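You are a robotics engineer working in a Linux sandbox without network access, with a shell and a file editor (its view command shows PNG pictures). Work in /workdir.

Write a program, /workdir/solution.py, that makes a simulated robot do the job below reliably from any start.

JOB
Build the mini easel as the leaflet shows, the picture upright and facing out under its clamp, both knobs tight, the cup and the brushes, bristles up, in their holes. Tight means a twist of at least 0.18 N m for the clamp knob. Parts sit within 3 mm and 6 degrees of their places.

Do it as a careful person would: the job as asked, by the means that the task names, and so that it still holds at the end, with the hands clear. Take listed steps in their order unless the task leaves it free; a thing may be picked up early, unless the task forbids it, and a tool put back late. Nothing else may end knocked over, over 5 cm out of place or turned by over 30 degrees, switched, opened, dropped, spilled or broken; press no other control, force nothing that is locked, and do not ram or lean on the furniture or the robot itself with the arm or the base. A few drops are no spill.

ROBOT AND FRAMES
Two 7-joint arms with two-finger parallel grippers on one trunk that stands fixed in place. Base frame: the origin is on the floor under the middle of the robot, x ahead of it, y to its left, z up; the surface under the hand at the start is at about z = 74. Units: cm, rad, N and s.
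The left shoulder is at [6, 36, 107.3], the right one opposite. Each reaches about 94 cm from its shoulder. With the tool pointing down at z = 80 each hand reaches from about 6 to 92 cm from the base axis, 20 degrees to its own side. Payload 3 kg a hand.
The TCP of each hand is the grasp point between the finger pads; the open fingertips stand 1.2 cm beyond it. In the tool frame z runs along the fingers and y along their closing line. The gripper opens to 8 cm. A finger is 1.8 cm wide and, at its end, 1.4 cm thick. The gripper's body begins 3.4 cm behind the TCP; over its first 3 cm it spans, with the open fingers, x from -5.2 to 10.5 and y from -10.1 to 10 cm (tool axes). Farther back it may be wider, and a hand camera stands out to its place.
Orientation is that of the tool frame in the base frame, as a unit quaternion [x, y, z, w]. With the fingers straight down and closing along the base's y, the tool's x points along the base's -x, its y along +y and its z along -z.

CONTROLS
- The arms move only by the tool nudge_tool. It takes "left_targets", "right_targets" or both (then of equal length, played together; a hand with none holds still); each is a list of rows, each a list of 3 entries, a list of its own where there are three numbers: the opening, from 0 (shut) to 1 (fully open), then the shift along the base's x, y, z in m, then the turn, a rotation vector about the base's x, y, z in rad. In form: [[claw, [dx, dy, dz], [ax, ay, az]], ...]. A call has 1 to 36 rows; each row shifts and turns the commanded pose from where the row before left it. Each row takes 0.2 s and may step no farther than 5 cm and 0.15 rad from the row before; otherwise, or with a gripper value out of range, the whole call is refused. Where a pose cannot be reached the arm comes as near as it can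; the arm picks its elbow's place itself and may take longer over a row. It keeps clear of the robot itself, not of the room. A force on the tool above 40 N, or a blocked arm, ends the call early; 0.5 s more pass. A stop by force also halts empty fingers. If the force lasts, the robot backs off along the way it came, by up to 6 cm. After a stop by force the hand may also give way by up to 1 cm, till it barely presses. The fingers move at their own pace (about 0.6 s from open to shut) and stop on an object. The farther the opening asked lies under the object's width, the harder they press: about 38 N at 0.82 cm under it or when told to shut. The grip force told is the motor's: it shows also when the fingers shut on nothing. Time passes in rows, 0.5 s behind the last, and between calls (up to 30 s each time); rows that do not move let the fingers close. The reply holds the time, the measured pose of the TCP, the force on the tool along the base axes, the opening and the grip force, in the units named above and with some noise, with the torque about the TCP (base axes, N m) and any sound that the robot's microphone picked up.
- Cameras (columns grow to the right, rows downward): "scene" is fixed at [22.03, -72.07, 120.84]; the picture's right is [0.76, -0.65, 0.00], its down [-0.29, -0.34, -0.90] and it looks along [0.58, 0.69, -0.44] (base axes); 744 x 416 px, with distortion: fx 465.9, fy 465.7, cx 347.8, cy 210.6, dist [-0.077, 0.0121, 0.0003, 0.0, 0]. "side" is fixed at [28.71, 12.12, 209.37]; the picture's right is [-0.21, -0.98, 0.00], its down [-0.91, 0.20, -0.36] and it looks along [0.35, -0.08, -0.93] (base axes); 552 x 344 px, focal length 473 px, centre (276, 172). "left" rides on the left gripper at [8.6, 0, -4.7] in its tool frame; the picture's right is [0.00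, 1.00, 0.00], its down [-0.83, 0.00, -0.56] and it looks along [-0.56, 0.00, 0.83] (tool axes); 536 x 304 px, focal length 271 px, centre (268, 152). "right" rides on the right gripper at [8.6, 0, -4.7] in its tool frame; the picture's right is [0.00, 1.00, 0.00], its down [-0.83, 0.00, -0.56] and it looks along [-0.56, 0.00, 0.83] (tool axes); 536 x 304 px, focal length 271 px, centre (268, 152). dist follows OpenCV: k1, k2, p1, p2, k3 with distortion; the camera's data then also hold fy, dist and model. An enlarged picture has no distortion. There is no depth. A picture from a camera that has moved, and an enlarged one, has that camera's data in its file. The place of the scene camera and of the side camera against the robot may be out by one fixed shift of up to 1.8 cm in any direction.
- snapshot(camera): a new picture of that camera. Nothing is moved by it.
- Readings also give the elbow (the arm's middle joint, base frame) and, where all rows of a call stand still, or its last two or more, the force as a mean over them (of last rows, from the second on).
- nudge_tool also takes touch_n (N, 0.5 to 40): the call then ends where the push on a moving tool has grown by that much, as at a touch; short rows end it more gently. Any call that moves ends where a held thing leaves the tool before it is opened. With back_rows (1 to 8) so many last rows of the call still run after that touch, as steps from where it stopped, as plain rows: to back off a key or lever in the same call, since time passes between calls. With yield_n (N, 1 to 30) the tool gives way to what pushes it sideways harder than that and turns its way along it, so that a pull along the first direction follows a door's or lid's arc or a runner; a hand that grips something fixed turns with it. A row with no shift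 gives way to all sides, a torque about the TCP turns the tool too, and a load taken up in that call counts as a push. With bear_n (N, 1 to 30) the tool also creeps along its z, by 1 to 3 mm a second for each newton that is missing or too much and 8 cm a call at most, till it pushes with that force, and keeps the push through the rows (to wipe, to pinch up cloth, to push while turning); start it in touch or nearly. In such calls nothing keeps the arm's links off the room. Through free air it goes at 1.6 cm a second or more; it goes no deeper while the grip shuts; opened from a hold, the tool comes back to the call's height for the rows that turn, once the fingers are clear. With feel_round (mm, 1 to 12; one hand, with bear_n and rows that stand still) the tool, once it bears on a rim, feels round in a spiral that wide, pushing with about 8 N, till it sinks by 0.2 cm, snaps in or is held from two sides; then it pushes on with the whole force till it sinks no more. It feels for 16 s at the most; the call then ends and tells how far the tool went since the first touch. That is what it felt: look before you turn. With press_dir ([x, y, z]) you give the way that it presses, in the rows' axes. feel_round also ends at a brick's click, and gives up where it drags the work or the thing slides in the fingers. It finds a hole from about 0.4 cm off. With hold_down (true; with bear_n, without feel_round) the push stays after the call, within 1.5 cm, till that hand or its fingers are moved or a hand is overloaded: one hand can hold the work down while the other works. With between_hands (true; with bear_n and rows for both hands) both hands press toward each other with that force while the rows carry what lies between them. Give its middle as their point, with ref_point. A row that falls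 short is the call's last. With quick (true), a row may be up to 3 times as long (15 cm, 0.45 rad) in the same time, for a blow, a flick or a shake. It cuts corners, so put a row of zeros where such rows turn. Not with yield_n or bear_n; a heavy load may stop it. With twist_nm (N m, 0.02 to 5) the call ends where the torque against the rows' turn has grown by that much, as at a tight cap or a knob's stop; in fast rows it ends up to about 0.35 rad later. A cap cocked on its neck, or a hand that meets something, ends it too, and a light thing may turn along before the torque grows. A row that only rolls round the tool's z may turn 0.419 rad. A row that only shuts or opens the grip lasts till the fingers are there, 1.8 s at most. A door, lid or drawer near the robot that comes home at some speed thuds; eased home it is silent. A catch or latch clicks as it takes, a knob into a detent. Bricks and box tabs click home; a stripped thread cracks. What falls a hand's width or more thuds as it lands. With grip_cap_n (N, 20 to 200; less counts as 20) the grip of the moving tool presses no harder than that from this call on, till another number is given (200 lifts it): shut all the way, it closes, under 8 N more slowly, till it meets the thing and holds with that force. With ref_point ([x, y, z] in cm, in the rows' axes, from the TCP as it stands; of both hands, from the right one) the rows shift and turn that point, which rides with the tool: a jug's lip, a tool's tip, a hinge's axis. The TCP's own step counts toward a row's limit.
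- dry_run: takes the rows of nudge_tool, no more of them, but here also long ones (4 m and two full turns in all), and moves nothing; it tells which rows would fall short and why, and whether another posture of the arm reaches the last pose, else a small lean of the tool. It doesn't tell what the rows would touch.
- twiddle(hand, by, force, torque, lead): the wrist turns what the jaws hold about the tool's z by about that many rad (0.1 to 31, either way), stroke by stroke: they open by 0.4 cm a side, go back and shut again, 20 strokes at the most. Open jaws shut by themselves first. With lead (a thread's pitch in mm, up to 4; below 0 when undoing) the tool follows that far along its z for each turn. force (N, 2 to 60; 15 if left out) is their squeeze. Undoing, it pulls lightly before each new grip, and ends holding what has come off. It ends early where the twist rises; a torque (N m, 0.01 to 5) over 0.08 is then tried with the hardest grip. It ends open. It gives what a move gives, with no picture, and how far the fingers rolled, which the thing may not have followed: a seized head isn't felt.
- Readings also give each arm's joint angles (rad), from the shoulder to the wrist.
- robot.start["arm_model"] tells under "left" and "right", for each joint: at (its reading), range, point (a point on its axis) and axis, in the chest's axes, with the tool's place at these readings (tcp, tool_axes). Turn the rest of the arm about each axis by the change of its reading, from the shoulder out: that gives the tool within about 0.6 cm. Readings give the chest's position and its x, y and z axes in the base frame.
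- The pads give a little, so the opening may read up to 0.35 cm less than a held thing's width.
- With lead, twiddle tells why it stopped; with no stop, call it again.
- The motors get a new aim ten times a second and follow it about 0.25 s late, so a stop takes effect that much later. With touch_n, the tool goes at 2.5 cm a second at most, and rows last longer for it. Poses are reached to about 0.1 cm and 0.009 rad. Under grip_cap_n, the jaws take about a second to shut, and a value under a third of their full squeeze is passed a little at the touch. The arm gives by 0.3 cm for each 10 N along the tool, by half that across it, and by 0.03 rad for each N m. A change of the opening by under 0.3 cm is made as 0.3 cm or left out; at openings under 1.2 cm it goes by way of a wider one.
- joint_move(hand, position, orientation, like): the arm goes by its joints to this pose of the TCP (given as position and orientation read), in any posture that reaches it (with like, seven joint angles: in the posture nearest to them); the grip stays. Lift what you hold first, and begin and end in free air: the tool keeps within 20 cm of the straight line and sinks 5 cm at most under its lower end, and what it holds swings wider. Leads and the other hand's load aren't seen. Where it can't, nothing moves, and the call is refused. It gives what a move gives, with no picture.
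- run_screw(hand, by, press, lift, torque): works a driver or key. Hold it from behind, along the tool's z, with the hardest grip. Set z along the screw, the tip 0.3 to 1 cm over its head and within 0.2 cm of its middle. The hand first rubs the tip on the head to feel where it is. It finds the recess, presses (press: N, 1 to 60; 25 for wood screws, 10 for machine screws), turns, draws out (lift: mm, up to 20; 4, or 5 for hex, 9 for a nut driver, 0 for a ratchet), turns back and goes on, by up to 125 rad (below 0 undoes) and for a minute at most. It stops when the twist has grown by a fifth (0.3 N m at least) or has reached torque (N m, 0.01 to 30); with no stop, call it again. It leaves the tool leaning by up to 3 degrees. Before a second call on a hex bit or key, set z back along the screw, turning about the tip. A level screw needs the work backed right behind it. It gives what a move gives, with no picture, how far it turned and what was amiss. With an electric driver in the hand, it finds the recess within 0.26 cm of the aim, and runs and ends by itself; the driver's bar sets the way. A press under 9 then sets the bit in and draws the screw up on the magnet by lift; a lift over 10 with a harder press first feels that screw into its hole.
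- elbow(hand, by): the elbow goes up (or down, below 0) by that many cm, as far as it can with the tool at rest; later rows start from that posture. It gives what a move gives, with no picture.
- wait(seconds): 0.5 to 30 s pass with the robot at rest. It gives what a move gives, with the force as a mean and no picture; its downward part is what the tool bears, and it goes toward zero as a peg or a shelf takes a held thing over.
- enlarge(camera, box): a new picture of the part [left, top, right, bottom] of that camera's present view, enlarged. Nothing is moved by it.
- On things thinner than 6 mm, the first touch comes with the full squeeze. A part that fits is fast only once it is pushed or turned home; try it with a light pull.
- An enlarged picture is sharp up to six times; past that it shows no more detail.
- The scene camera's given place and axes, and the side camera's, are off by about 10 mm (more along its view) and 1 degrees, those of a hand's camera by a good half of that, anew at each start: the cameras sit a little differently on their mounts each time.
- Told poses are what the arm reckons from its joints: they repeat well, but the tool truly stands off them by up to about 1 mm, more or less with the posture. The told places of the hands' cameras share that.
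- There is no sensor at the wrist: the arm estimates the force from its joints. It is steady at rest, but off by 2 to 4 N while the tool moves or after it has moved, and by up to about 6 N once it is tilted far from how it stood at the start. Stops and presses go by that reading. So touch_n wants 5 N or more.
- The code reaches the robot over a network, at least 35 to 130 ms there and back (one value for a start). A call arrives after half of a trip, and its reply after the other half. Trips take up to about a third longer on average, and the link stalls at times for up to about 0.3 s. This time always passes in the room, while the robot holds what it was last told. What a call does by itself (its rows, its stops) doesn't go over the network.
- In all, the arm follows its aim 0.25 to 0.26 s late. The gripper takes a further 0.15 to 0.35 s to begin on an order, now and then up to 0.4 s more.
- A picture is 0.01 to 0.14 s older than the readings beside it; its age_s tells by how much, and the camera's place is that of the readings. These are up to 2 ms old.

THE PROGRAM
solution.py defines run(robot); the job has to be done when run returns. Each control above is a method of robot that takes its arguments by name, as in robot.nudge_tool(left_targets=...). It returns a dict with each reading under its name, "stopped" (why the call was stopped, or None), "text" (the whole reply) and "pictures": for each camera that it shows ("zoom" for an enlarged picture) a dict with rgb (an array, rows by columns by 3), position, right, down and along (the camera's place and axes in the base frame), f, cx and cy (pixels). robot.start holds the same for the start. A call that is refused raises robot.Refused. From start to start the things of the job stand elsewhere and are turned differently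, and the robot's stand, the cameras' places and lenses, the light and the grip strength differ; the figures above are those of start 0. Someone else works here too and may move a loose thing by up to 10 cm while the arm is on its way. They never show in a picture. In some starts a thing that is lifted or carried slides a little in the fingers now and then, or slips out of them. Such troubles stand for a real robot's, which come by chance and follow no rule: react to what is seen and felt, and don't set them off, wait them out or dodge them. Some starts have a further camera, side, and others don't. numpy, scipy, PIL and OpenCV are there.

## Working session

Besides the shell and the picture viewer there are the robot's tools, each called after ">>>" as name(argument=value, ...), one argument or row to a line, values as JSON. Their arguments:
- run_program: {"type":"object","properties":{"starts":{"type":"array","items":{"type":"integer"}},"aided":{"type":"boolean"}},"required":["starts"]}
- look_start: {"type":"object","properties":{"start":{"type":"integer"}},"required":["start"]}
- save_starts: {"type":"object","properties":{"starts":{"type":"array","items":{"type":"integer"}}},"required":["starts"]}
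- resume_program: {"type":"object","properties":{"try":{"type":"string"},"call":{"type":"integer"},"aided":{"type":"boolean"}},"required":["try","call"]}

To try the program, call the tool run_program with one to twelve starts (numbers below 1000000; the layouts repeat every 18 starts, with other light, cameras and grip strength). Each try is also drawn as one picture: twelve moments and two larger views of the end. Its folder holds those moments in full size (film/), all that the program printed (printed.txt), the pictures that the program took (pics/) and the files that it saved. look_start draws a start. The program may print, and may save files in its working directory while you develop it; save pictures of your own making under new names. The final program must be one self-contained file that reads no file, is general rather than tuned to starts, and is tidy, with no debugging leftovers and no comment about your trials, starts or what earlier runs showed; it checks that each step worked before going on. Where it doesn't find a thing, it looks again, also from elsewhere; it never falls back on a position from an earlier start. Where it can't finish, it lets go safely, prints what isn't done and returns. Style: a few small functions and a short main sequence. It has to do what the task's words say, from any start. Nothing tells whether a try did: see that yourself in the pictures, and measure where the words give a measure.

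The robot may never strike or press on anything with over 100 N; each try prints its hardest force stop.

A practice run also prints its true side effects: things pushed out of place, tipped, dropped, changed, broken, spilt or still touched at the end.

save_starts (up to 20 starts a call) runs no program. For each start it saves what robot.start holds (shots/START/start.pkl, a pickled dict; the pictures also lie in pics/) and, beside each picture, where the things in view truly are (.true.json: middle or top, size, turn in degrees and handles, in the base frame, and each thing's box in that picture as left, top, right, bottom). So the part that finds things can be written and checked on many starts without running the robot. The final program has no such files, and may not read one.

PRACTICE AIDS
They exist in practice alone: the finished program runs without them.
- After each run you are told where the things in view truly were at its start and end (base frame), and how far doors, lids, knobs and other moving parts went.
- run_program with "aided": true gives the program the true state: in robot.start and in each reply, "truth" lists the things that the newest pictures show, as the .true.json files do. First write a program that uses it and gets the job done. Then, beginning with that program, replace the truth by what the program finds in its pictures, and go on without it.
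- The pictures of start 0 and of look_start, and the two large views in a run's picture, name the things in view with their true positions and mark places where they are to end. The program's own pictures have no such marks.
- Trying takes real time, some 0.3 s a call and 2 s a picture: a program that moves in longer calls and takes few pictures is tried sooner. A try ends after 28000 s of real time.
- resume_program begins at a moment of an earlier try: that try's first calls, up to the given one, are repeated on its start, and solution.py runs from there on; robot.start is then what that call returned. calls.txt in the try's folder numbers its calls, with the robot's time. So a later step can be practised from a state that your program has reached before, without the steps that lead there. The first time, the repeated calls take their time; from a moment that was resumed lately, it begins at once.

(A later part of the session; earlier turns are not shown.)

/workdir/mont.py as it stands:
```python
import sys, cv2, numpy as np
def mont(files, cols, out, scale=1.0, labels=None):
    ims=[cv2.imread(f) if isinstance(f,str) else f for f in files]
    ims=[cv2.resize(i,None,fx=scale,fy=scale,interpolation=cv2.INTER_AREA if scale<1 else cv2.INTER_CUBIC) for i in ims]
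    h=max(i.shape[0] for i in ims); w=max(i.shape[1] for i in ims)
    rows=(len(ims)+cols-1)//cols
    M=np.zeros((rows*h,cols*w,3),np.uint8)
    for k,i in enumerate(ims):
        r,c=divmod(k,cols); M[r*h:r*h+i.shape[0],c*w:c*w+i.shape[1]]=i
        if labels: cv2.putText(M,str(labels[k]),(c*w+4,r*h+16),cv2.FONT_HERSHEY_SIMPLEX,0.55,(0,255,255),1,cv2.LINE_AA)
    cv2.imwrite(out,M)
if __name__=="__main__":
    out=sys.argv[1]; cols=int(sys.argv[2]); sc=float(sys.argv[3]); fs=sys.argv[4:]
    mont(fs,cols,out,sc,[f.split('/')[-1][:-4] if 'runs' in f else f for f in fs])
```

View /workdir/view/a.png

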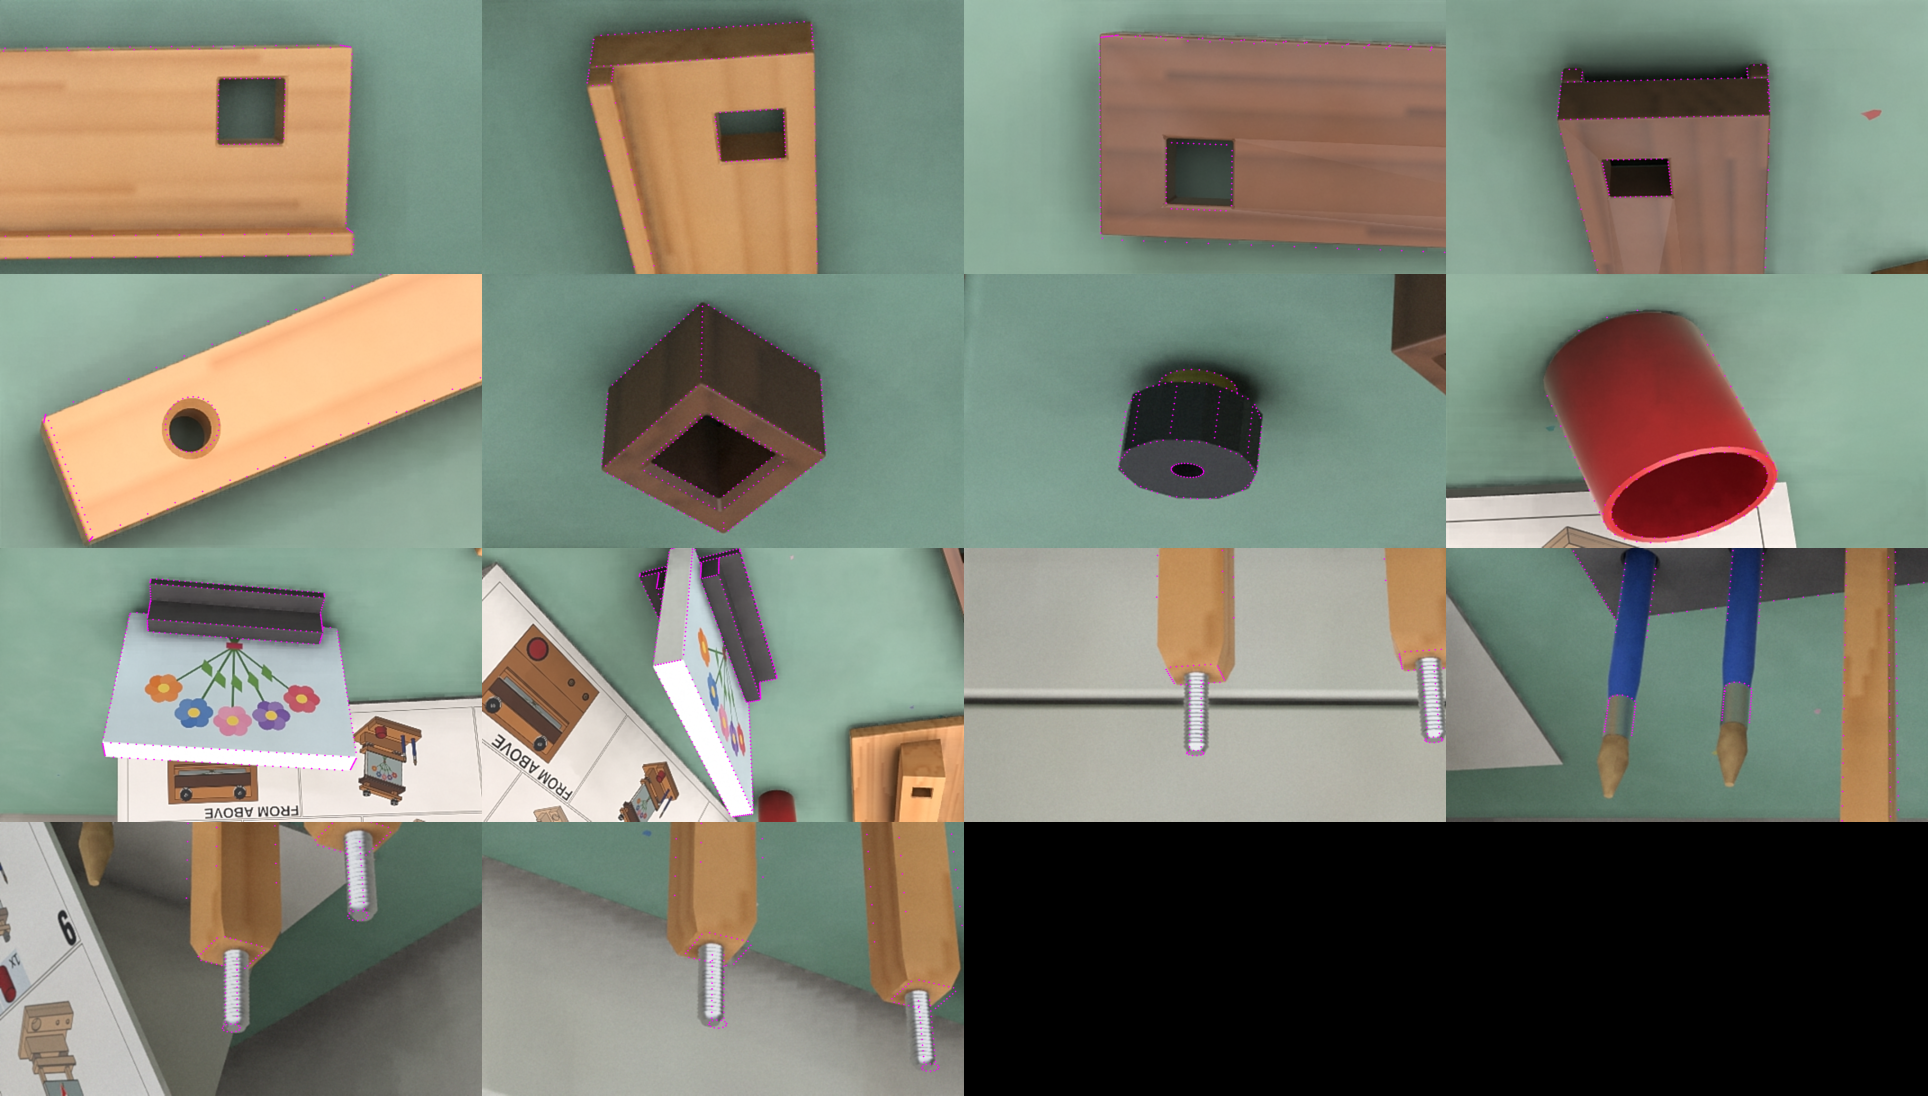

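>>> save_starts(
  starts=[18,19,20,36,37,1001,5003],
)

```text
shots/18: start.pkl, pics/000_scene.true.json, pics/000_right.true.json, pics/000_left.true.json, pics/000_side.true.json
shots/19: start.pkl, pics/000_scene.true.json, pics/000_right.true.json, pics/000_left.true.json, pics/000_side.true.json
shots/20: start.pkl, pics/000_scene.true.json, pics/000_right.true.json, pics/000_left.true.json, pics/000_side.true.json
shots/36: start.pkl, pics/000_scene.true.json, pics/000_right.true.json, pics/000_left.true.json, pics/000_side.true.json
shots/37: start.pkl, pics/000_scene.true.json, pics/000_right.true.json, pics/000_left.true.json, pics/000_side.true.json
shots/1001: start.pkl, pics/000_scene.true.json, pics/000_right.true.json, pics/000_left.true.json, pics/000_side.true.json
shots/5003: start.pkl, pics/000_scene.true.json, pics/000_right.true.json, pics/000_left.true.json, pics/000_side.true.json
```

```bash
cd /workdir; python3 - <<'EOF'
import pickle, json, glob, numpy as np
def things(s):
    out={}
    for f in glob.glob(f'shots/{s}/pics/*.true.json'):
        for x in json.load(open(f))['things']: out[(x['name'],tuple(x['centre']))]=x
    return list(out.values())
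for s in (0,18,36,1,19,37,2,20,11,1001,17,5003):
    d=pickle.load(open(f'shots/{s}/start.pkl','rb'))
    print(s,list(d['pictures']),d['left_position'],d['pictures']['left']['f'],d['pictures']['left']['rgb'].shape,'   ',' | '.join(f"{x['name'].split()[-1]} {x['centre'][0]},{x['centre'][1]},{x['foot_top_z'][0]} {x['yaw']:.0f}" for x in sorted(things(s),key=lambda x:x['name']) if x['name'].split()[-1] in('base','ledge','cup','leaflet')))
for s in range(18):
    for x in things(s):
        if 'leaflet' in x['name'] or x['name'].split()[-1] not in 'base post block brush ledge canvas clamp rail cup knob holder': print(s,{k:v for k,v in x.items() if k!='box'})
EOF
```

```text
0 ['scene', 'right', 'left', 'side'] [48.31, 28.4, 103.71] 270.8 (304, 536, 3)     ledge 59.7,26.5,74.0 179 | cup 53.6,-11.9,74.0 -126 | base 85.0,6.7,74.0 4
18 ['scene', 'right', 'left', 'side'] [55.14, 33.21, 103.25] 270.8 (304, 536, 3)     ledge 59.7,26.6,74.0 179 | cup 53.6,-11.8,74.0 -126 | base 85.0,6.8,74.0 4
36 ['scene', 'right', 'left', 'side'] [48.27, 28.71, 105.7] 270.8 (304, 536, 3)     ledge 59.7,26.5,74.0 179 | cup 53.6,-11.9,74.0 -126 | base 85.0,6.7,74.0 4
1 ['scene', 'right', 'left', 'side'] [53.61, 29.4, 108.0] 270.8 (304, 536, 3)     ledge 61.0,20.0,74.0 56 | cup 79.8,-5.5,74.0 -71 | base 63.1,-3.7,74.0 -99 | leaflet 96.2,-18.4,74.0 -84
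19 ['scene', 'right', 'left', 'side'] [53.84, 22.2, 104.85] 270.8 (304, 536, 3)     ledge 61.0,20.0,74.0 56 | cup 79.8,-5.5,74.0 -71 | base 63.1,-3.6,74.0 -99
37 ['scene', 'right', 'left', 'side'] [54.64, 26.51, 102.15] 270.8 (304, 536, 3)     ledge 61.0,20.0,74.0 56 | cup 79.8,-5.5,74.0 -71 | base 63.1,-3.7,74.0 -99
2 ['scene', 'right', 'left', 'side'] [54.05, 39.26, 108.92] 270.8 (304, 536, 3)     ledge 41.4,34.8,74.0 171 | cup 36.2,25.8,74.0 90 | base 49.5,8.2,74.0 -85
20 ['scene', 'right', 'left', 'side'] [51.42, 34.07, 101.82] 270.8 (304, 536, 3)     ledge 41.3,34.8,74.0 171 | cup 36.2,25.8,74.0 90 | base 49.4,8.3,74.0 -85 | leaflet 81.0,-24.7,74.0 -97
11 ['scene', 'right', 'left', 'side'] [45.56, 28.83, 107.25] 270.8 (304, 536, 3)     ledge 51.5,32.6,74.0 -90 | cup 73.8,-15.1,74.0 85 | base 66.9,3.4,74.0 25 | leaflet 93.0,-26.3,74.0 -90
1001 ['scene', 'right', 'left', 'side'] [43.74, 29.87, 99.74] 270.8 (304, 536, 3)     ledge 51.5,32.5,74.0 -90 | cup 73.8,-15.1,74.0 85 | base 66.9,3.3,74.0 25
17 ['scene', 'right', 'left', 'side'] [48.75, 25.74, 104.01] 270.8 (304, 536, 3)     ledge 48.1,13.8,74.0 19 | cup 51.7,-7.9,74.0 -145 | base 70.2,7.7,74.0 174 | leaflet 80.3,-37.6,74.0 -85
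5003 ['scene', 'right', 'left', 'side'] [47.62, 24.93, 109.22] 270.8 (304, 536, 3)     ledge 48.1,13.8,74.0 19 | cup 51.6,-7.9,74.0 -145 | base 70.2,7.7,74.0 174
1 {'name': 'easel leaflet', 'centre': [96.2, -18.4, 87.3], 'size': [42.0, 19.3, 26.5], 'yaw': -84.0, 'tilt': 0, 'foot_top_z': [74.0, 100.5]}
9 {'name': 'easel leaflet', 'centre': [97.2, -16.4, 87.3], 'size': [42.0, 19.3, 26.5], 'yaw': -96.0, 'tilt': 0, 'foot_top_z': [74.0, 100.5]}
11 {'name': 'easel leaflet', 'centre': [93.0, -26.3, 87.3], 'size': [42.0, 19.3, 26.5], 'yaw': -90.0, 'tilt': 0, 'foot_top_z': [74.0, 100.5]}
15 {'name': 'easel leaflet', 'centre': [86.5, -29.4, 87.3], 'size': [42.0, 19.3, 26.5], 'yaw': -89.0, 'tilt': 0, 'foot_top_z': [74.0, 100.5]}
17 {'name': 'easel leaflet', 'centre': [80.3, -37.6, 87.3], 'size': [42.0, 19.3, 26.5], 'yaw': -85.0, 'tilt': 0, 'foot_top_z': [74.0, 100.5]}
```

```bash
mkdir -p /workdir/src; cd /workdir; cat > src/1_shapes.py <<'EOF'
"""Builds the mini easel with two arms and their hand cameras.

Lengths are in cm, poses are 4 x 4 matrices in the robot's base frame. Every part has an
edge model that is fitted to the pictures: on the table, in the fingers and in its seat.
"""
from itertools import product

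import cv2
import numpy as np
from numpy import pi
from numpy.linalg import inv, norm
from scipy.spatial.transform import Rotation


class Trouble(Exception):
    """A step did not work."""


# ---------------------------------------------------------------- frames

def frame(at=(0, 0, 0), turn=(0, 0, 0)):
    pose = np.eye(4)
    pose[:3, :3] = Rotation.from_rotvec(turn).as_matrix()
    pose[:3, 3] = at
    return pose


def shift(x=0.0, y=0.0, z=0.0):
    return frame((x, y, z))


def turned(x=0.0, y=0.0, z=0.0):
    return frame(turn=(x, y, z))


def apply(pose, points):
    return np.asarray(points, float) @ pose[:3, :3].T + pose[:3, 3]


def turn_of(pose):
    return Rotation.from_matrix(pose[:3, :3]).as_rotvec()


def heading(pose):
    return np.arctan2(pose[1, 0], pose[0, 0])


def wrap(angle):
    return (angle + pi) % (2 * pi) - pi


def gap(a, b):
    """Distance and angle between two poses."""
    return norm(a[:3, 3] - b[:3, 3]), norm(turn_of(inv(a) @ b))


DOWN = np.diag([-1.0, 1.0, -1.0, 1.0])


def tool_at(point, yaw=0.0, lean=0.0):
    """Fingers down at a point; a positive lean swings their tips away from the camera."""
    return frame(point, (0, 0, yaw)) @ turned(y=-lean) @ DOWN


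# ---------------------------------------------------------------- the parts

class Shape:
    """Points on a part's edges (for the pictures), its convex solids, and points on its skin."""

    def __init__(self, spacing=0.25):
        self.spacing = spacing
        self.edge, self.way, self.skin = np.zeros((3, 0, 3))
        self.solids, self.tubes = [], []

    def line(self, a, b):
        a, b = np.asarray(a, float), np.asarray(b, float)
        count = int(np.clip(norm(b - a) / self.spacing, 2, 40))
        self.edge = np.vstack([self.edge, np.linspace(a, b, count + 2)[1:-1]])
        self.way = np.vstack([self.way, np.tile((b - a) / norm(b - a), (count, 1))])

    def loop(self, corners):
        for a, b in zip(corners, np.roll(corners, -1, 0)):
            self.line(a, b)
        return self

    def square(self, middle, width, pose=np.eye(4)):
        return self.loop(apply(pose, np.c_[polygon(4, width / 2 ** 0.5, pi / 4), np.zeros(4)] + middle))

    def ring(self, middle, radius):
        spokes = np.c_[polygon(32 if radius < 1 else 48, 1.0), np.zeros(32 if radius < 1 else 48)]
        self.edge = np.vstack([self.edge, middle + radius * spokes])
        self.way = np.vstack([self.way, np.cross([0, 0, 1], spokes)])
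        return self

    def prism(self, outline, z, pose=np.eye(4), edges="low top side"):
        low, top = (apply(pose, np.c_[outline, np.full(len(outline), h)]) for h in z)
        for name, corners in (("low", low), ("top", top)):
            if name in edges:
                self.loop(corners)
        if "side" in edges:
            for a, b in zip(low, top):
                self.line(a, b)
        up, after = pose[:3, 2], np.roll(low, -1, 0)
        out = np.cross(after - low, up)
        out /= norm(out, axis=1)[:, None]
        self.solids.append((np.vstack([out, up, -up]), np.r_[(out * low).sum(1), up @ top[0], -up @ low[0]]))
        rim = np.vstack([np.linspace(a, b, int(norm(b - a) / 1.5) + 1, endpoint=False) for a, b in zip(low, after)])
        levels = np.linspace(0, z[1] - z[0], int((z[1] - z[0]) / 1.5) + 2)
        self.skin = np.vstack([self.skin] + [rim + h * up for h in levels])
        return self

    def box(self, x, y, z, pose=np.eye(4), edges="low top side"):
        return self.prism([(x[1], y[1]), (x[0], y[1]), (x[0], y[0]), (x[1], y[0])], z, pose, edges)

    def tube(self, radius, z):
        self.tubes.append((radius, z))
        return self.prism(polygon(12, radius), z, edges="")

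    def outline(self, eye):
        """Edge points and their directions as seen from eye, with the flanks of round pieces."""
        points, ways = [self.edge], [self.way]
        for (radius, z), side in product(self.tubes, (1, -1)):
            angle = np.arctan2(eye[1], eye[0]) + side * np.arccos(min(0.99, radius / (norm(eye[:2]) + 1e-9)))
            heights = np.linspace(z[0], z[1], int((z[1] - z[0]) / self.spacing) + 2)[1:-1]
            points.append(np.c_[np.tile(polygon(1, radius, angle), (len(heights), 1)), heights])
            ways.append(np.tile([0.0, 0.0, 1.0], (len(heights), 1)))
        return np.vstack(points), np.vstack(ways)

    def hides(self, points, eye, swell=-0.03):
        hidden = np.zeros(len(points), bool)
        for normals, offsets in self.solids:
            slope = (eye - points) @ normals.T + 1e-12
            meets = (offsets + swell - points @ normals.T) / slope
            hidden |= np.where(slope < 0, meets, 0).max(1) < np.where(slope > 0, meets, 1).min(1)
        return hidden


def polygon(corners, radius, start=0.0):
    angles = start + np.arange(corners) * 2 * pi / corners
    return radius * np.c_[np.cos(angles), np.sin(angles)]


def both(half):
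    return -half, half


# Each part's origin is the middle of its underside; x runs along it and y toward its back.
BLOCK = frame((0, 3.365, 5.11), (-np.radians(10), 0, 0))   # top of the base's leaning socket block
TRAY = 3.35
CUP_HOLE = shift(6.2, -5.96, TRAY)
BRUSH_HOLES = shift(-8.0, -5.96, TRAY), shift(-3.5, -5.96, TRAY)
POST_X = -6.0, 6.0
POST_WOOD, POST_TIP = 20.7, 22.7
LEDGE_HOLES, CLAMP_HOLES = 1.0, 0.85


def make_shapes():
    base = Shape(0.3).box(both(10), both(8.75), (0.3, 1.3))
    base.box(both(10), (-8.75, -3.27), (1.3, TRAY), edges="top side")
    base.box(both(8.5), both(1.7), (-3.5, 0), BLOCK, edges="top side").ring(CUP_HOLE[:3, 3], 2.06)
    ledge = Shape().box(both(8.5), both(2.6), (0, 1.2)).box(both(8.5), (-2.6, -2.02), (1.2, 1.88), edges="top side")
    clamp = Shape().box(both(8.5), both(2.55), (0.5, 1.7))
    for lip in ((-2.55, -2.05), (2.05, 2.55)):
        clamp.box(both(8.5), lip, (0, 0.5), edges="low side")
    rail = Shape().box(both(8.5), both(1.2), (0, 1.2))
    for x, hole in zip(POST_X, BRUSH_HOLES):
        base.square((x, 0, -0.02), 1.63, BLOCK).ring(hole[:3, 3], 0.63)
        ledge.square((x, LEDGE_HOLES, 1.18), 1.69)
        clamp.square((x, CLAMP_HOLES, 1.68), 1.69)
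        rail.ring((x, 0, 1.2), 0.5)
    post = Shape(0.3).box(both(0.8), both(0.8), (0.3, 20.1), edges="side").square((0, 0, POST_WOOD), 1.24)
    post.box(both(0.6), both(0.6), (20.1, POST_WOOD), edges="").tube(0.28, (POST_WOOD, POST_TIP))
    stand = Shape().box(both(6), both(3.5), (0, 0.6))
    for wall in ((-2.1, -0.9), (0.9, 2.1)):
        stand.box(both(6), wall, (0.6, 2.6), edges="top side")
    return dict(
        base=base, ledge=ledge, clamp=clamp, rail=rail, post=post, stand=stand,
        spacer=Shape(0.15).box(both(1.5), both(1.5), (0, 2.2)).square((0, 0, 2.18), 1.8),
        knob=Shape(0.15).prism(polygon(10, 1.4), (0.6, 1.9), edges="low top").ring((0, 0, 1.9), 0.33).tube(0.8, (0, 0.6)),
        cup=Shape(0.15).tube(2.0, (0, 4.8)).ring((0, 0, 4.8), 2.0).ring((0, 0, 4.8), 1.79).ring((0, 0, 0.1), 2.0),
        brush=Shape(0.2).tube(0.6, (0.4, 7.0)).tube(0.5, (9.45, 11.0)).ring((0, 0, 9.45), 0.5)
        .prism(polygon(8, 0.5), (7.0, 13.5), edges=""),
        canvas=Shape().box(both(7.5), both(0.8), (0, 11)),
        rack=Shape(0.3).box(both(10), both(3.5), (0, 3)))


SHAPES = make_shapes()
EOF
cat > src/2_vision.py <<'EOF'


# ---------------------------------------------------------------- fitting shapes to pictures

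def camera_pose(picture):
    axes = np.array([picture["right"], picture["down"], picture["along"]]).T
    return frame(picture["position"], Rotation.from_matrix(axes).as_rotvec())


class View:
    """A picture of a hand's camera with the tool's pose at that moment."""

    def __init__(self, arm, picture):
        self.arm, self.rgb, self.focal = arm, picture["rgb"], picture["f"]
        self.centre = np.array([picture["cx"], picture["cy"]]) - 0.5
        self.tool = camera_pose(picture) @ inv(arm.told_mount)
        self.tool[:3, 3] = arm.pose[:3, 3]
        self.fingers = finger_shape(arm.width)
        self.image = cv2.GaussianBlur(np.sqrt(self.rgb.astype("f4") / 255), (0, 0), 0.7)

    @property
    def camera(self):
        return self.tool @ self.arm.mount

    def pixels(self, seen):
        return self.focal * seen[..., :2] / np.maximum(seen[..., 2:], 1e-3) + self.centre

    def sample(self, image, pixels):
        pixels = pixels.astype("f4")
        return cv2.remap(image, pixels[..., 0], pixels[..., 1], cv2.INTER_LINEAR, borderMode=cv2.BORDER_REPLICATE)

    def shows(self, points, blockers=()):
        """Which of these points lie in the picture with nothing known in front of them."""
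        seen = apply(inv(self.camera), points)
        pixels = self.pixels(seen)
        free = (seen[:, 2] > 1) & (pixels > 3).all(1) & (pixels < np.array(self.rgb.shape[1::-1]) - 4).all(1)
        for shape, pose, swell in [(self.fingers, self.tool, 0.1)] + [(*b, -0.03) for b in blockers]:
            back = inv(pose)
            free[free] = ~shape.hides(apply(back, points[free]), apply(back, self.camera[:3, 3]), swell)
        return free

    def nearest_edges(self, pixels, normals, reach):
        """Offset along each normal to the best colour edge within reach, and that edge's strength."""
        steps = np.arange(-np.ceil(reach) - 2, np.ceil(reach) + 2.1, 0.5)
        lines = pixels[:, None] + steps[:, None] * normals[:, None]
        along = normals[:, None, ::-1] * (1, -1)
        profile = sum(self.sample(self.image, lines + k * along) for k in (-2, 0, 2)) / 3
        slope, steps = norm(profile[:, 4:] - profile[:, :-4], axis=2), steps[3:-3]
        before, here, after = slope[:, :-2], slope[:, 1:-1], slope[:, 2:]
        merit = np.sqrt(here) * np.exp(-(steps / reach) ** 2) * ((here >= after) & (here > before))
        best = np.arange(len(merit)), merit.argmax(1)
        fine = 0.25 * (before - after)[best] / np.minimum((before - 2 * here + after)[best], -1e-9)
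        return steps[best[1]] + np.clip(fine, -0.5, 0.5), here[best] * (merit[best] > 0)


def finger_shape(width):
    fingers = Shape()
    for y in ((width / 2, width / 2 + 2.0), (-width / 2 - 2.0, -width / 2)):
        fingers.box(both(0.95), y, (-3.4, 1.2), edges="")
    return fingers


def match_edges(view, shape, pose, reach, blockers):
    """For the visible edge points: place, the direction in space that the picture measures, miss and weight."""
    camera = view.camera
    points, ways = shape.outline(apply(inv(pose), camera[:3, 3]))
    points, ways = apply(pose, points), ways @ pose[:3, :3].T
    free = view.shows(points, [(shape, pose), *blockers])
    if free.sum() < 4:
        return None
    points, ways = points[free], ways[free]
    seen = apply(inv(camera), points)
    pixels = view.pixels(seen)
    along = view.pixels(apply(inv(camera), points + 0.01 * ways)) - pixels
    normals = along[:, ::-1] * (-1, 1) / (norm(along, axis=1)[:, None] + 1e-9)
    window = max(2.0, reach * view.focal / np.median(seen[:, 2]))
    miss, strength = view.nearest_edges(pixels, normals, window)
    slope = view.focal / seen[:, 2:] * np.c_[normals, -(normals * seen[:, :2]).sum(1) / seen[:, 2]]
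    unit = window / 3
    return points, slope @ camera[:3, :3].T / unit, miss / unit, np.clip((strength - 0.015) / 0.05, 0, 1)


def levers(points, slopes, pivot):
    """How the measured misses change when the points shift and turn with the pivot frame."""
    local = slopes @ pivot[:3, :3]
    return np.c_[local, np.cross(apply(inv(pivot), points), local)]


FLAT = (1, 1, 0, 0, 0, 0.3)                         # freedom of a part that lies on the table
MOUNT_PLAY = (1, 1, 1, 0.02, 0.02, 0.02)


def fit(shape, pose, views, play=FLAT, reach=0.6, pivot=None, blockers=(), calibrate=False):
    """Moves pose till the shape's edges lie on those in the views; gives it with the share that matches.

    play is the doubt in the three shifts and turns of the pivot frame. With calibrate, the
    camera's seat on its hand is fitted as well.
    """
    pivot = pose if pivot is None else pivot
    stiffness = 1 / (np.r_[play, np.multiply(MOUNT_PLAY, calibrate)] + 1e-6) ** 2
    total, share = np.zeros(12), 0.0
    for window in np.geomspace(reach, 0.06, 8):
        found = [(v, match_edges(v, shape, pose, window, blockers)) for v in views]
        found = [(np.c_[levers(*m[:2], pivot), -levers(*m[:2], v.camera)], m[2], m[3]) for v, m in found if m]
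        if not found:
            return pose, 0.0
        jacobian, miss, weight = (np.concatenate(column) for column in zip(*found))
        step = np.zeros(12)
        for _ in range(8):
            trust = 0.1 * weight / (1 + (miss - jacobian @ step) ** 2) ** 2
            step = np.linalg.solve(jacobian.T @ (jacobian * trust[:, None]) + np.diag(stiffness),
                                   jacobian.T @ (trust * miss) - stiffness * total)
        total += step
        moved = pivot @ frame(step[:3], step[3:6])
        pose, pivot = moved @ inv(pivot) @ pose, moved
        if calibrate:
            views[0].arm.mount = views[0].arm.mount @ frame(step[6:9], step[9:])
        share = np.mean(weight * (abs(miss - jacobian @ step) < 2))
    return pose, share
EOF
cat > src/3_arm.py <<'EOF'


# ---------------------------------------------------------------- the arms

class Arm:
    """One arm: its readings, its commanded pose, its camera and its kinematics."""

    def __init__(self, robot, name):
        self.robot, self.name, self.side = robot, name, 1 if name == "left" else -1
        start, picture = robot.start, robot.start["pictures"][name]
        model = start["arm_model"][name]
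        self.axes, self.rest, self.limits = np.array(model["axis"]), np.array(model["at"]), np.array(model["range"])
        self.pivots = np.array(model["point"]) + start["chest position"]
        self.rest_tool = frame(np.add(model["tcp"], start["chest position"]),
                               Rotation.from_matrix(np.transpose(model["tool_axes"])).as_rotvec())
        self.told_mount = inv(self.rest_tool) @ camera_pose(picture)
        self.mount = self.told_mount.copy()
        self.lens = picture["f"], np.array([picture["cx"], picture["cy"]]), np.array(picture["rgb"].shape[1::-1])
        self.read(start)
        self.aim, self.claw = self.pose, 1.0

    def read(self, reply):
        self.pose = frame(reply[self.name + "_position"],
                          Rotation.from_quat(reply[self.name + "_orientation"]).as_rotvec())
        self.force = np.array(reply[self.name + "_ft_force"])
        self.width = reply[self.name + "_gripper_width"]
        self.joints = np.array(reply[self.name + "_joint angles"])
        self.reply = reply
        return reply

    def bearing(self, pose):
        return np.arctan2(pose[..., 1, 3] - self.pivots[0, 1], pose[..., 0, 3] - self.pivots[0, 0])

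    def split(self, pose):
        """A pose as place, tilt and yaw, the yaw within the range of the wrist."""
        axis = np.cross([0, 0, -1], pose[:3, 2])
        tilt = axis / (norm(axis) + 1e-12) * np.arccos(np.clip(-pose[2, 2], -1, 1))
        middle = self.bearing(pose) - self.side * self.limits[6].mean() * -1
        return np.r_[pose[:3, 3], tilt, middle + wrap(heading(turned(*-tilt) @ pose @ DOWN) - middle)]

    def path(self, start, goal, step, turn_step, ease=False):
        a, b = self.split(start), self.split(goal)
        count = max(norm((b - a)[:3]) / step, (norm((b - a)[3:6]) + abs(b - a)[6]) / turn_step)
        count = max(1, int(np.ceil(count * (1.5 if ease else 1))))
        shares = np.arange(1, count + 1) / count
        if ease:
            shares = shares ** 2 * (3 - 2 * shares)
        return [frame(p[:3], p[3:6]) @ turned(z=p[6]) @ DOWN for p in a + shares[:, None] * (b - a)]

    def play(self, poses, **options):
        """Sends the tool through these poses; gives the reason if the call was stopped."""
        for first in range(0, len(poses), 36):
            batch = poses[first:first + 36]
            rows = [[self.claw, ((b - a)[:3, 3] / 100).tolist(), turn_of(b @ inv(a)).tolist()]
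                    for a, b in zip([self.aim] + batch, batch)]
            stopped = self.read(self.robot.nudge_tool(**{self.name + "_targets": rows}, **options))["stopped"]
            off = gap(self.pose, batch[-1])
            self.aim = self.pose if stopped or "bear_n" in options or off[0] > 1 or off[1] > 0.05 else batch[-1]
            if stopped:
                return stopped
        return None

    def go(self, *goals, step=4.0, **options):
        poses = []
        for goal in goals:
            poses += self.path(poses[-1] if poses else self.aim, goal, step, 0.13, ease=True)
        return self.play(poses, **options)

    def grip(self, width, **options):
        self.claw = float(np.clip(width / 8, 0, 1))
        self.play([self.aim], **options)

    def rest_for(self, seconds=0.5):
        return self.read(self.robot.wait(seconds=seconds))

    def look(self, points=None, margin=1.0):
        """A picture of the resting hand's camera, enlarged to show these points."""
        if points is None:
            return View(self, self.read(self.robot.snapshot(camera=self.name))["pictures"][self.name])
        focal, centre, size = self.lens
        seen = apply(inv(self.pose @ self.mount), points)
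        seen = seen[seen[:, 2] > 1]
        pixels = np.clip(focal * seen[:, :2] / seen[:, 2:] + centre, 0, size)
        span = np.ptp(pixels, axis=0) + 2 * margin * focal / seen[:, 2].mean()
        half = size / 2 * np.clip((span / size).max(), 1 / 6, 1)
        middle = np.clip((pixels.min(0) + pixels.max(0)) / 2, half, size - half)
        box = np.r_[middle - half, middle + half].tolist()
        return View(self, self.robot.enlarge(camera=self.name, box=box)["pictures"]["zoom"])

    def vantage(self, point, distance, yaw, lean):
        """The tool pose from which the camera looks straight at a point."""
        tool = tool_at((0, 0, 0), yaw, lean)
        return shift(*(point - apply(tool @ self.mount, (0, 0, distance)))) @ tool
EOF
python3 - <<'EOF'
import re
s=open('/workdir/src/3_arm.py').read()
s=s.replace("self.bearing(pose) - self.side * self.limits[6].mean() * -1","self.bearing(pose) + self.side * self.limits[6].mean()")
open('/workdir/src/3_arm.py','w').write(s)
EOF
cat > dev.py <<'EOF'


# ======== development hooks ========
import pickle, time, sys, traceback
np.set_printoptions(precision=2, suppress=True, linewidth=170)
_LOG = open('log.txt', 'w'); _N = [0]; _CALL = [0]
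def say(*a):
    print(f'[{_CALL[0]}]', *a, file=_LOG, flush=True)
def six(T): return np.r_[T[:3, 3], np.degrees(turn_of(T))]
def overlay(view, items, blockers=(), k=1.5):
    im = cv2.resize(view.rgb[..., ::-1], None, fx=k, fy=k, interpolation=cv2.INTER_CUBIC)
    for (shape, pose), col in zip(items, [(255, 0, 255), (0, 255, 255), (255, 255, 0)] * 9):
        P = apply(pose, shape.outline(apply(inv(pose), view.camera[:3, 3]))[0])
        P = P[view.shows(P, [(shape, pose), *blockers])]
        for u in view.pixels(apply(inv(view.camera), P)):
            cv2.circle(im, tuple(np.round(((u + 0.5) * k - 0.5) * 8).astype(int).tolist()), 9, col, -1, cv2.LINE_AA, 3)
    return im
_fit = fit
def fit(shape, pose, views, *a, **k):
    out, share = _fit(shape, pose, views, *a, **k)
    name = next((n for n, s in SHAPES.items() if s is shape), 'shape')
    _N[0] += 1
    say(f'  fit#{_N[0]} {name} share {share:.2f} moved', six(inv(pose) @ out), 'at', out[:3, 3])
    ims = [overlay(v, [(shape, out)], k.get('blockers', ())) for v in views[:4]]
    cv2.imwrite(f'fit{_N[0]:03d}_{name}.jpg', np.vstack(ims), [1, 88])
    return out, share
class Spy:
    def __init__(s, r): s._r = r; s.start = r.start; s.Refused = r.Refused; s.truth = r.start.get('truth')
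    def __getattr__(s, n):
        f = getattr(s._r, n)
        def call(**k):
            rep = f(**k); _CALL[0] += 1
            if rep.get('truth') is not None: s.truth = rep['truth']
            extra = [l for l in rep['text'].split('\n') if not l.startswith(('left_', 'right_', 't:', 'chest', 'taken')) and 'joints allow' not in l and 'of its own' not in l and 'every row' not in l]
            if rep['stopped'] or extra: say('   >', n, {a: b for a, b in k.items() if 'targets' not in a}, rep['stopped'], extra)
            return rep
        return call
NAMES = {'easel base': 'base', 'easel post': 'post', 'spacer block': 'spacer', 'stubby brush': 'brush', 'canvas ledge': 'ledge', 'posy canvas': 'canvas', 'canvas clamp': 'clamp', 'top rail': 'rail', 'dipping cup': 'cup', 'clamp knob': 'knob', 'canvas holder': 'stand', 'parts holder': 'rack', 'easel leaflet': 'leaflet'}
def true_poses(truth):
    out = {}
    for t in truth: out.setdefault(NAMES.get(t['name'], t['name']), []).append(frame((*t['centre'][:2], t['foot_top_z'][0]), (0, 0, np.radians(t['yaw']))))
    return out
def tell(robot, *kinds):
    for t in robot.truth or []:
        if NAMES.get(t['name']) in kinds: say('   TRUE', {k: v for k, v in t.items() if k != 'size'})
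EOF
cat > x1.py <<'EOF'
def scene_zoom(robot, P, rad, cam='scene'):
    p = robot.start['pictures'].get(cam) or SCENE[cam]
    v = apply(inv(camera_pose(p)), P); u = p['f'] * v[:2] / v[2] + [p['cx'], p['cy']]; h = p['f'] * rad / v[2]
    size = np.array(p['rgb'].shape[1::-1]); half = np.array([h * size[0] / size[1], h]); u = np.clip(u, half, size - half)
    return robot.enlarge(camera=cam, box=np.r_[u - half, u + half].tolist())
def park(arm):
    arm.go(shift(z=max(0, 112 - arm.aim[2, 3])) @ arm.aim, tool_at((38, 45 * arm.side, 112)))
def calibrate(arm, base):
    views = []
    for yaw, lean in ((0, 0), (0, -0.45), (1.5, 0), (1.5, -0.45), (2.4, 0), (-0.7, -0.2)):
        arm.go(arm.vantage(base[:3, 3] + (0, 0, 3), 32, -arm.side * yaw, lean)); arm.rest_for()
        views.append(arm.look(apply(base, SHAPES['base'].skin), 1.5))
    for reach in (1.2, 0.4):
        base, share = fit(SHAPES['base'], base, views, (1, 1, 0.3, 0, 0, 0.1), reach, calibrate=True)
    say('mount', six(inv(arm.told_mount) @ arm.mount))
    return base
def state(arm, tag): say(tag, 'pose-aim', six(inv(arm.aim) @ arm.pose), 'pos', arm.pose[:3, 3], 'F', arm.force, 'w', arm.width, 'q', arm.joints)
def run(robot):
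    robot = Spy(robot); L, R = Arm(robot, 'left'), Arm(robot, 'right'); T = true_poses(robot.start['truth'])
    park(R); base = calibrate(L, T['base'][0]); tz = base[2, 3]
    # move the base by 7 cm and turn it by 40 degrees and back
    grasp = BLOCK @ shift(z=-1.6) @ turned(z=0) @ DOWN
    L.grip(6); L.go(shift(z=8) @ base @ grasp); L.go(base @ grasp, step=1.5); state(L, 'at block'); L.grip(0); state(L, 'gripped')
    L.go(shift(z=6) @ base @ grasp, step=1.5); L.rest_for(1); state(L, 'lifted'); scene_zoom(robot, L.pose[:3, 3], 14); tell(robot, 'base')
    new = frame((45, 6, tz), (0, 0, -pi / 2 - 0.6))
    L.go(shift(z=6) @ new @ grasp, step=2); L.go(shift(z=0.5) @ new @ grasp, step=1.5)
    say(L.play(L.path(L.aim, shift(z=-0.5) @ new @ grasp, 0.15, 0.1), touch_n=8)); state(L, 'down')
    L.grip(6); L.go(shift(z=10) @ L.aim); scene_zoom(robot, new[:3, 3], 14); tell(robot, 'base')
    L.go(L.vantage(new[:3, 3], 30, -0.6, 0)); L.rest_for()
    base, _ = fit(SHAPES['base'], new, [L.look(apply(new, SHAPES['base'].skin))])
    # first post
    for k, x in enumerate((-6, 6)):
        post = sorted(T['post'], key=lambda p: -p[1, 3])[k].copy(); post[2, 3] = tz + 0.4
        views = []
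        for yaw in (-0.5, 0.7):
            L.go(L.vantage(apply(post, (0, 0, 16)), 30, yaw, 0.1)); L.rest_for(); views.append(L.look(apply(post, SHAPES['post'].skin)))
        post, _ = fit(SHAPES['post'], post, views, (1, 1, 0.1, 0.02, 0.02, 0.1), 0.4)
        grasp = shift(z=19.8) @ turned(z=pi / 2) @ DOWN
        L.grip(4); L.go(shift(z=6) @ post @ grasp); L.go(post @ grasp, step=1); state(L, 'at post'); L.grip(0); state(L, 'gripped')
        scene_zoom(robot, L.pose[:3, 3] + (0, 0, 5), 14)
        L.go(shift(z=9) @ post @ grasp, step=1.5); state(L, 'lifted')
        goal = base @ BLOCK @ shift(x=x)
        L.go(shift(z=4) @ goal @ grasp); L.go(goal @ shift(z=1.5) @ grasp); L.rest_for()
        held = L.pose @ inv(grasp)
        views = [L.look(apply(held, [(0, 0, 0), (0, 0, 18)])), L.look(apply(held, [(0, 0, -2), (0, 0, 3)]))]
        held, _ = fit(SHAPES['post'], held, views, (0.2, 0.03, 0.2, 0.005, 0.04, 0.01), 0.4, pivot=L.pose)
        scene_zoom(robot, held[:3, 3], 4)
        grasp = inv(held) @ views[0].tool; say('grasp', six(grasp))
        L.go(goal @ shift(z=0.4) @ grasp); L.rest_for(); state(L, 'above'); L.look(apply(held, [(0, 0, -2), (0, 0, 3)]))
        for i in range(14):
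            st = L.play(L.path(L.aim, L.aim @ shift(z=0.35), 0.12, 0.1), touch_n=15)
            say('depth', six(inv(goal) @ L.pose @ inv(grasp)), L.force, st)
            if st: break
        L.grip(4); L.go(L.aim @ shift(z=-6)); scene_zoom(robot, goal[:3, 3] + (0, 0, 8), 15); tell(robot, 'post', 'base')
EOF
cat src/1_shapes.py src/2_vision.py src/3_arm.py dev.py x1.py > solution.py
```

```text
(no output)
```

>>> run_program(
  starts=[2],
  aided=true,
)

```text
start 2: the program ran to its end; ended at 159 s after 112 calls; force stops 0; side effects: none; picture: runs/008_start2/film.png
truly, at the start (base frame, cm): easel base middle [49.5, 8.2, 76.7], turned -85.0 degrees; easel post middle [57.6, 44.0, 85.7], turned -76.0 degrees; spacer block middle [34.4, -4.3, 75.1], turned -88.0 degrees; stubby brush middle [60.2, 33.8, 81.1], turned -76.0 degrees; easel post middle [59.0, 38.7, 85.7], turned -76.0 degrees; spacer block middle [66.0, 19.6, 75.1], turned -120.0 degrees; stubby brush middle [61.2, 29.4, 81.1], turned -76.0 degrees; canvas ledge middle [41.4, 34.8, 74.9], turned 171.0 degrees; posy canvas middle [61.0, -20.9, 80.1], turned -89.0 degrees; canvas clamp middle [47.6, -19.2, 74.8], turned -116.0 degrees; top rail middle [32.4, -20.9, 74.6], turned 128.0 degrees; dipping cup middle [36.2, 25.8, 76.4], turned 90.0 degrees; clamp knob middle [63.6, 1.3, 74.9], turned -50.0 degrees; clamp knob middle [64.9, -5.0, 74.9], turned 171.0 degrees; parts holder middle [59.4, 36.7, 75.5], turned -76.0 degrees; canvas holder middle [61.0, -20.9, 75.3], turned -89.0 degrees
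truly, at the end (base frame, cm): easel base middle [45.0, 6.0, 76.7], turned -124.0 degrees; easel post middle [52.4, 8.2, 86.8], turned -124.0 degrees; spacer block middle [34.4, -4.3, 75.1], turned -88.0 degrees; stubby brush middle [60.2, 33.8, 81.1], turned -76.0 degrees; easel post middle [45.6, -1.7, 86.8], turned -124.0 degrees; spacer block middle [66.0, 19.6, 75.1], turned -120.0 degrees; stubby brush middle [61.2, 29.4, 81.1], turned -76.0 degrees; canvas ledge middle [41.4, 34.8, 74.9], turned 171.0 degrees; posy canvas middle [61.0, -20.9, 80.1], turned -89.0 degrees; canvas clamp middle [47.6, -19.2, 74.8], turned -116.0 degrees; top rail middle [32.4, -20.9, 74.6], turned 128.0 degrees; dipping cup middle [36.2, 25.8, 76.4], turned 90.0 degrees; clamp knob middle [63.6, 1.3, 74.9], turned -50.0 degrees; clamp knob middle [64.9, -5.0, 74.9], turned 171.0 degrees; canvas holder middle [61.0, -20.9, 75.3], turned -89.0 degrees; easel leaflet middle [80.9, -24.8, 87.3], turned -97.0 degrees
```

```bash
cd /workdir; R=runs/008_start2; cut -c1-210 $R/log.txt; ls $R/pics | grep png | tr '\n' ' '
```

```text
[20]   fit#1 base share 0.94 moved [-0.05 -0.05 -0.04  0.    0.    0.2 ] at [49.45  8.25 73.96]
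[20]   fit#2 base share 0.94 moved [ 0.    0.   -0.    0.    0.    0.01] at [49.45  8.25 73.96]
[20] mount [ 0.42 -0.68 -0.92 -0.11 -0.16 -0.24]
[23] at block pose-aim [-0.02  0.03 -0.06  0.08 -0.21 -0.22] pos [52.57  8.51 77.55] F [ 0.4 -1.7  0.4] w 5.99 q [ 0.04  0.62  0.45  2.11 -0.28  0.63 -0.8 ]
[24] gripped pose-aim [-0.02 -0.02 -0.07  0.16 -0.1   0.09] pos [52.52  8.51 77.56] F [-1.9 -1.4  0.8] w 3.4 q [ 0.04  0.62  0.45  2.11 -0.28  0.64 -0.8 ]
[26] lifted pose-aim [-0.01  0.04 -0.02 -0.18  0.04  0.  ] pos [52.57  8.52 83.5 ] F [ 2.8  0.8 -5.8] w 3.4 q [-0.01  0.48  0.52  2.14 -0.21  0.73 -0.84]
[27]    TRUE {'name': 'easel base', 'centre': [49.5, 8.3, 82.6], 'yaw': -85.0, 'tilt': 0, 'foot_top_z': [79.9, 85.4]}
[30]    > nudge_tool {'touch_n': 8} stopped in row 6 (left hand): the force on the tool changed by as much as was asked; the commanded pose now lies on the row's line, as far along as the tool got ["stopped in 
[30] stopped in row 6 (left hand): the force on the tool changed by as much as was asked; the commanded pose now lies on the row's line, as far along as the tool got
[30] down pose-aim [ 0.  0.  0. -0. -0. -0.] pos [47.57  4.24 77.56] F [ 1.2  0.4 -5. ] w 3.4 q [ 0.09  0.62  0.53  2.14 -0.49  0.7  -1.19]
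[33]    TRUE {'name': 'easel base', 'centre': [45.1, 6.0, 76.7], 'yaw': -124.0, 'tilt': 0, 'foot_top_z': [74.0, 79.4]}
[36]   fit#3 base share 0.96 moved [-0.02  0.06  0.    0.   -0.    0.01] at [45.06  5.98 73.96]
[42]   fit#4 post share 0.84 moved [ 0.01  0.03  0.02 -0.05 -0.01  0.09] at [57.64 43.99 74.38]
[45] at post pose-aim [ 0.02 -0.07  0.06 -0.15  0.17 -0.27] pos [57.65 43.93 94.12] F [ 2.8  0.2 -0.5] w 4.0 q [-0.44  0.12  0.29  2.3  -0.05  0.74  0.13]
[46] gripped pose-aim [ 0.02 -0.06  0.06 -0.15  0.17 -0.27] pos [57.65 43.94 94.12] F [ 2.8  0.2 -0.5] w 1.57 q [-0.44  0.12  0.29  2.3  -0.05  0.74  0.13]
[48] lifted pose-aim [ 0.01  0.03  0.05 -0.15  0.17 -0.27] pos [ 57.63  44.03 103.13] F [ 2.   0.1 -0.1] w 1.57 q [-0.44 -0.03  0.28  2.21  0.01  0.96  0.09]
[53]   fit#5 post share 0.87 moved [-0.02 -0.04  0.   -0.03  0.03 -0.06] at [51.48  8.94 80.48]
[54] grasp [   0.01    0.03   19.8  -127.43  127.11    0.02]
[56] above pose-aim [-0.03 -0.03  0.05 -0.13  0.04 -0.02] pos [54.14  6.99 98.9 ] F [1.6 0.4 1.1] w 1.57 q [-0.06  0.28  0.65  1.96 -0.19  1.14  0.08]
[58] depth [-0.02 -0.02  0.02 -0.04  0.13  0.02] [2.7 1.1 0.3] None
[59] depth [-0.05 -0.03 -0.27 -0.18  0.21  0.03] [1.9 0.9 1.7] None
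[60] depth [-0.04 -0.07 -0.68 -0.29  0.17  0.02] [ 1.9  1.1 -0.1] None
[61] depth [-0.02 -0.09 -0.96 -0.29  0.17  0.02] [ 1.5  1.2 -0.4] None
[62] depth [-0.01 -0.08 -1.32 -0.29  0.17  0.02] [1.9 1.3 0.5] None
[63] depth [ 0.03 -0.06 -1.64 -0.04  0.13  0.02] [2.9 0.9 0.3] None
[64] depth [-0.01 -0.08 -1.95 -0.18  0.21  0.03] [1.9 1.1 0.7] None
[65] depth [ 0.04 -0.06 -2.3  -0.04  0.13  0.02] [2.5 0.6 0.2] None
[66] depth [-0.   -0.09 -2.7  -0.18  0.21  0.03] [2.4 0.8 0.6] None
[67] depth [ 0.01 -0.1  -2.98 -0.07  0.24  0.03] [1.5 0.8 0.3] None
[68] depth [ 0.03 -0.08 -3.4  -0.04  0.12  0.13] [1.9 1.5 1.6] None
[69] depth [ 0.01 -0.08 -3.6   0.04  0.28  0.03] [2.7 1.1 2.8] None
[70] depth [ 0.03 -0.06 -3.61 -0.07  0.23  0.14] [ 2.9  0.9 10.9] None
[71] depth [ 0.04  0.02 -3.62  0.03  0.27  0.14] [ 3.4  0.8 17.6] None
[74]    TRUE {'name': 'easel base', 'centre': [45.1, 6.0, 76.7], 'yaw': -124.0, 'tilt': 0, 'foot_top_z': [74.0, 79.4]}
[74]    TRUE {'name': 'easel post', 'centre': [52.4, 8.2, 86.8], 'yaw': -124.0, 'tilt': 11, 'foot_top_z': [75.5, 98.1]}
[74]    TRUE {'name': 'easel post', 'centre': [58.9, 38.7, 85.7], 'yaw': -76.0, 'tilt': 0, 'foot_top_z': [74.4, 97.1]}
[80]   fit#6 post share 0.87 moved [-0.01 -0.04  0.07 -0.03 -0.01 -0.34] at [58.96 38.7  74.42]
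[83] at post pose-aim [ 0.18 -0.07 -0.18 -0.03  0.08  0.11] pos [58.81 38.6  94.4 ] F [ 1.3 -0.5 -0.2] w 3.97 q [-0.52  0.13  0.47  2.27 -0.09  0.75  0.25]
[84] gripped pose-aim [ 0.17 -0.06 -0.17  0.09  0.09  0.11] pos [58.82 38.61 94.39] F [ 1.4 -0.5 -0.2] w 1.54 q [-0.52  0.13  0.47  2.27 -0.09  0.75  0.25]
[86] lifted pose-aim [ 0.13 -0.04 -0.15  0.09  0.09  0.11] pos [ 58.85  38.64 103.37] F [1.3 0.4 0.7] w 1.54 q [-0.52 -0.02  0.46  2.19  0.01  0.97  0.18]
[91]   fit#7 post share 0.90 moved [-0.07  0.1   0.    0.28  0.16 -0.08] at [44.66 -1.02 80.69]
[92] grasp [   0.02    0.     19.8   127.43 -127.06    0.51]
[94] above pose-aim [ 0.15 -0.15 -0.11 -0.3  -0.14  0.12] pos [47.15 -2.91 99.1 ] F [ 2.1 -0.1  0.8] w 1.54 q [-0.06  0.35  0.88  1.94 -0.25  1.16  0.34]
[96] depth [ 0.03 -0.03  0.18  0.14  0.3  -0.12] [ 2.2 -0.4  1.1] None
[97] depth [ 0.01 -0.08 -0.1   0.11  0.4   0.  ] [ 2.2 -0.8  1.3] None
[98] depth [ 0.03 -0.11 -0.49  0.14  0.3  -0.12] [ 1.8 -0.3  0.7] None
[99] depth [ 0.03 -0.07 -0.75  0.14  0.3  -0.12] [1.2 0.  0.5] None
[100] depth [ 0.07 -0.09 -1.11  0.03  0.27 -0.12] [ 3.3 -0.5  1.2] None
[101] depth [ 0.09 -0.13 -1.43 -0.04  0.13 -0.13] [ 4.3 -0.2  0.6] None
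[102] depth [ 0.08 -0.18 -1.79 -0.22  0.31 -0.12] [3.9 0.4 1.4] None
[103] depth [ 0.1  -0.22 -2.15 -0.22  0.31 -0.12] [3.4 0.3 0.1] None
[104] depth [ 0.12 -0.23 -2.48 -0.19  0.19 -0.02] [ 2.8  0.2 -0.3] None
[105] depth [ 0.14 -0.21 -2.78 -0.19  0.19 -0.02] [3.  0.2 0.5] None
[106] depth [ 0.12 -0.22 -3.15 -0.19  0.19 -0.02] [1.9 0.  0.7] None
[107] depth [ 0.15 -0.22 -3.31 -0.19  0.19 -0.02] [2.2 1.1 3.1] None
[108] depth [ 0.15 -0.22 -3.32 -0.19  0.19 -0.02] [ 2.9  0.9 11.7] None
[109] depth [ 0.19 -0.06 -3.34  0.07  0.16 -0.13] [ 4.   0.4 17.9] None
[112]    TRUE {'name': 'easel base', 'centre': [45.0, 6.0, 76.7], 'yaw': -124.0, 'tilt': 0, 'foot_top_z': [74.0, 79.4]}
[112]    TRUE {'name': 'easel post', 'centre': [52.4, 8.2, 86.8], 'yaw': -124.0, 'tilt': 11, 'foot_top_z': [75.5, 98.1]}
[112]    TRUE {'name': 'easel post', 'centre': [45.6, -1.7, 86.8], 'yaw': -124.0, 'tilt': 11, 'foot_top_z': [75.5, 98.1]}
000_left.png 000_right.png 000_scene.png 000_side.png 005_zoom.png 008_zoom.png 012_zoom.png 015_zoom.png 019_zoom.png 024_zoom.png 033_zoom.png 040_zoom.png 044_zoom.png 048_zoom.png 052_zoom.png 058_zoom.png 064_zoom.png 065_zoom.png 066_zoom.png 069_zoom.png 090_zoom.png 093_zoom.png 097_zoom.png 103_zoom.png 109_zoom.png 110_zoom.png 111_zoom.png 114_zoom.png 133_zoom.png 
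```

```bash
cd /workdir; R=runs/008_start2; python3 mont.py view/a.png 3 0.85 $R/pics/{033,058,064,065,066,069,090,133,103}_zoom.png
```

```text
(no output)
```

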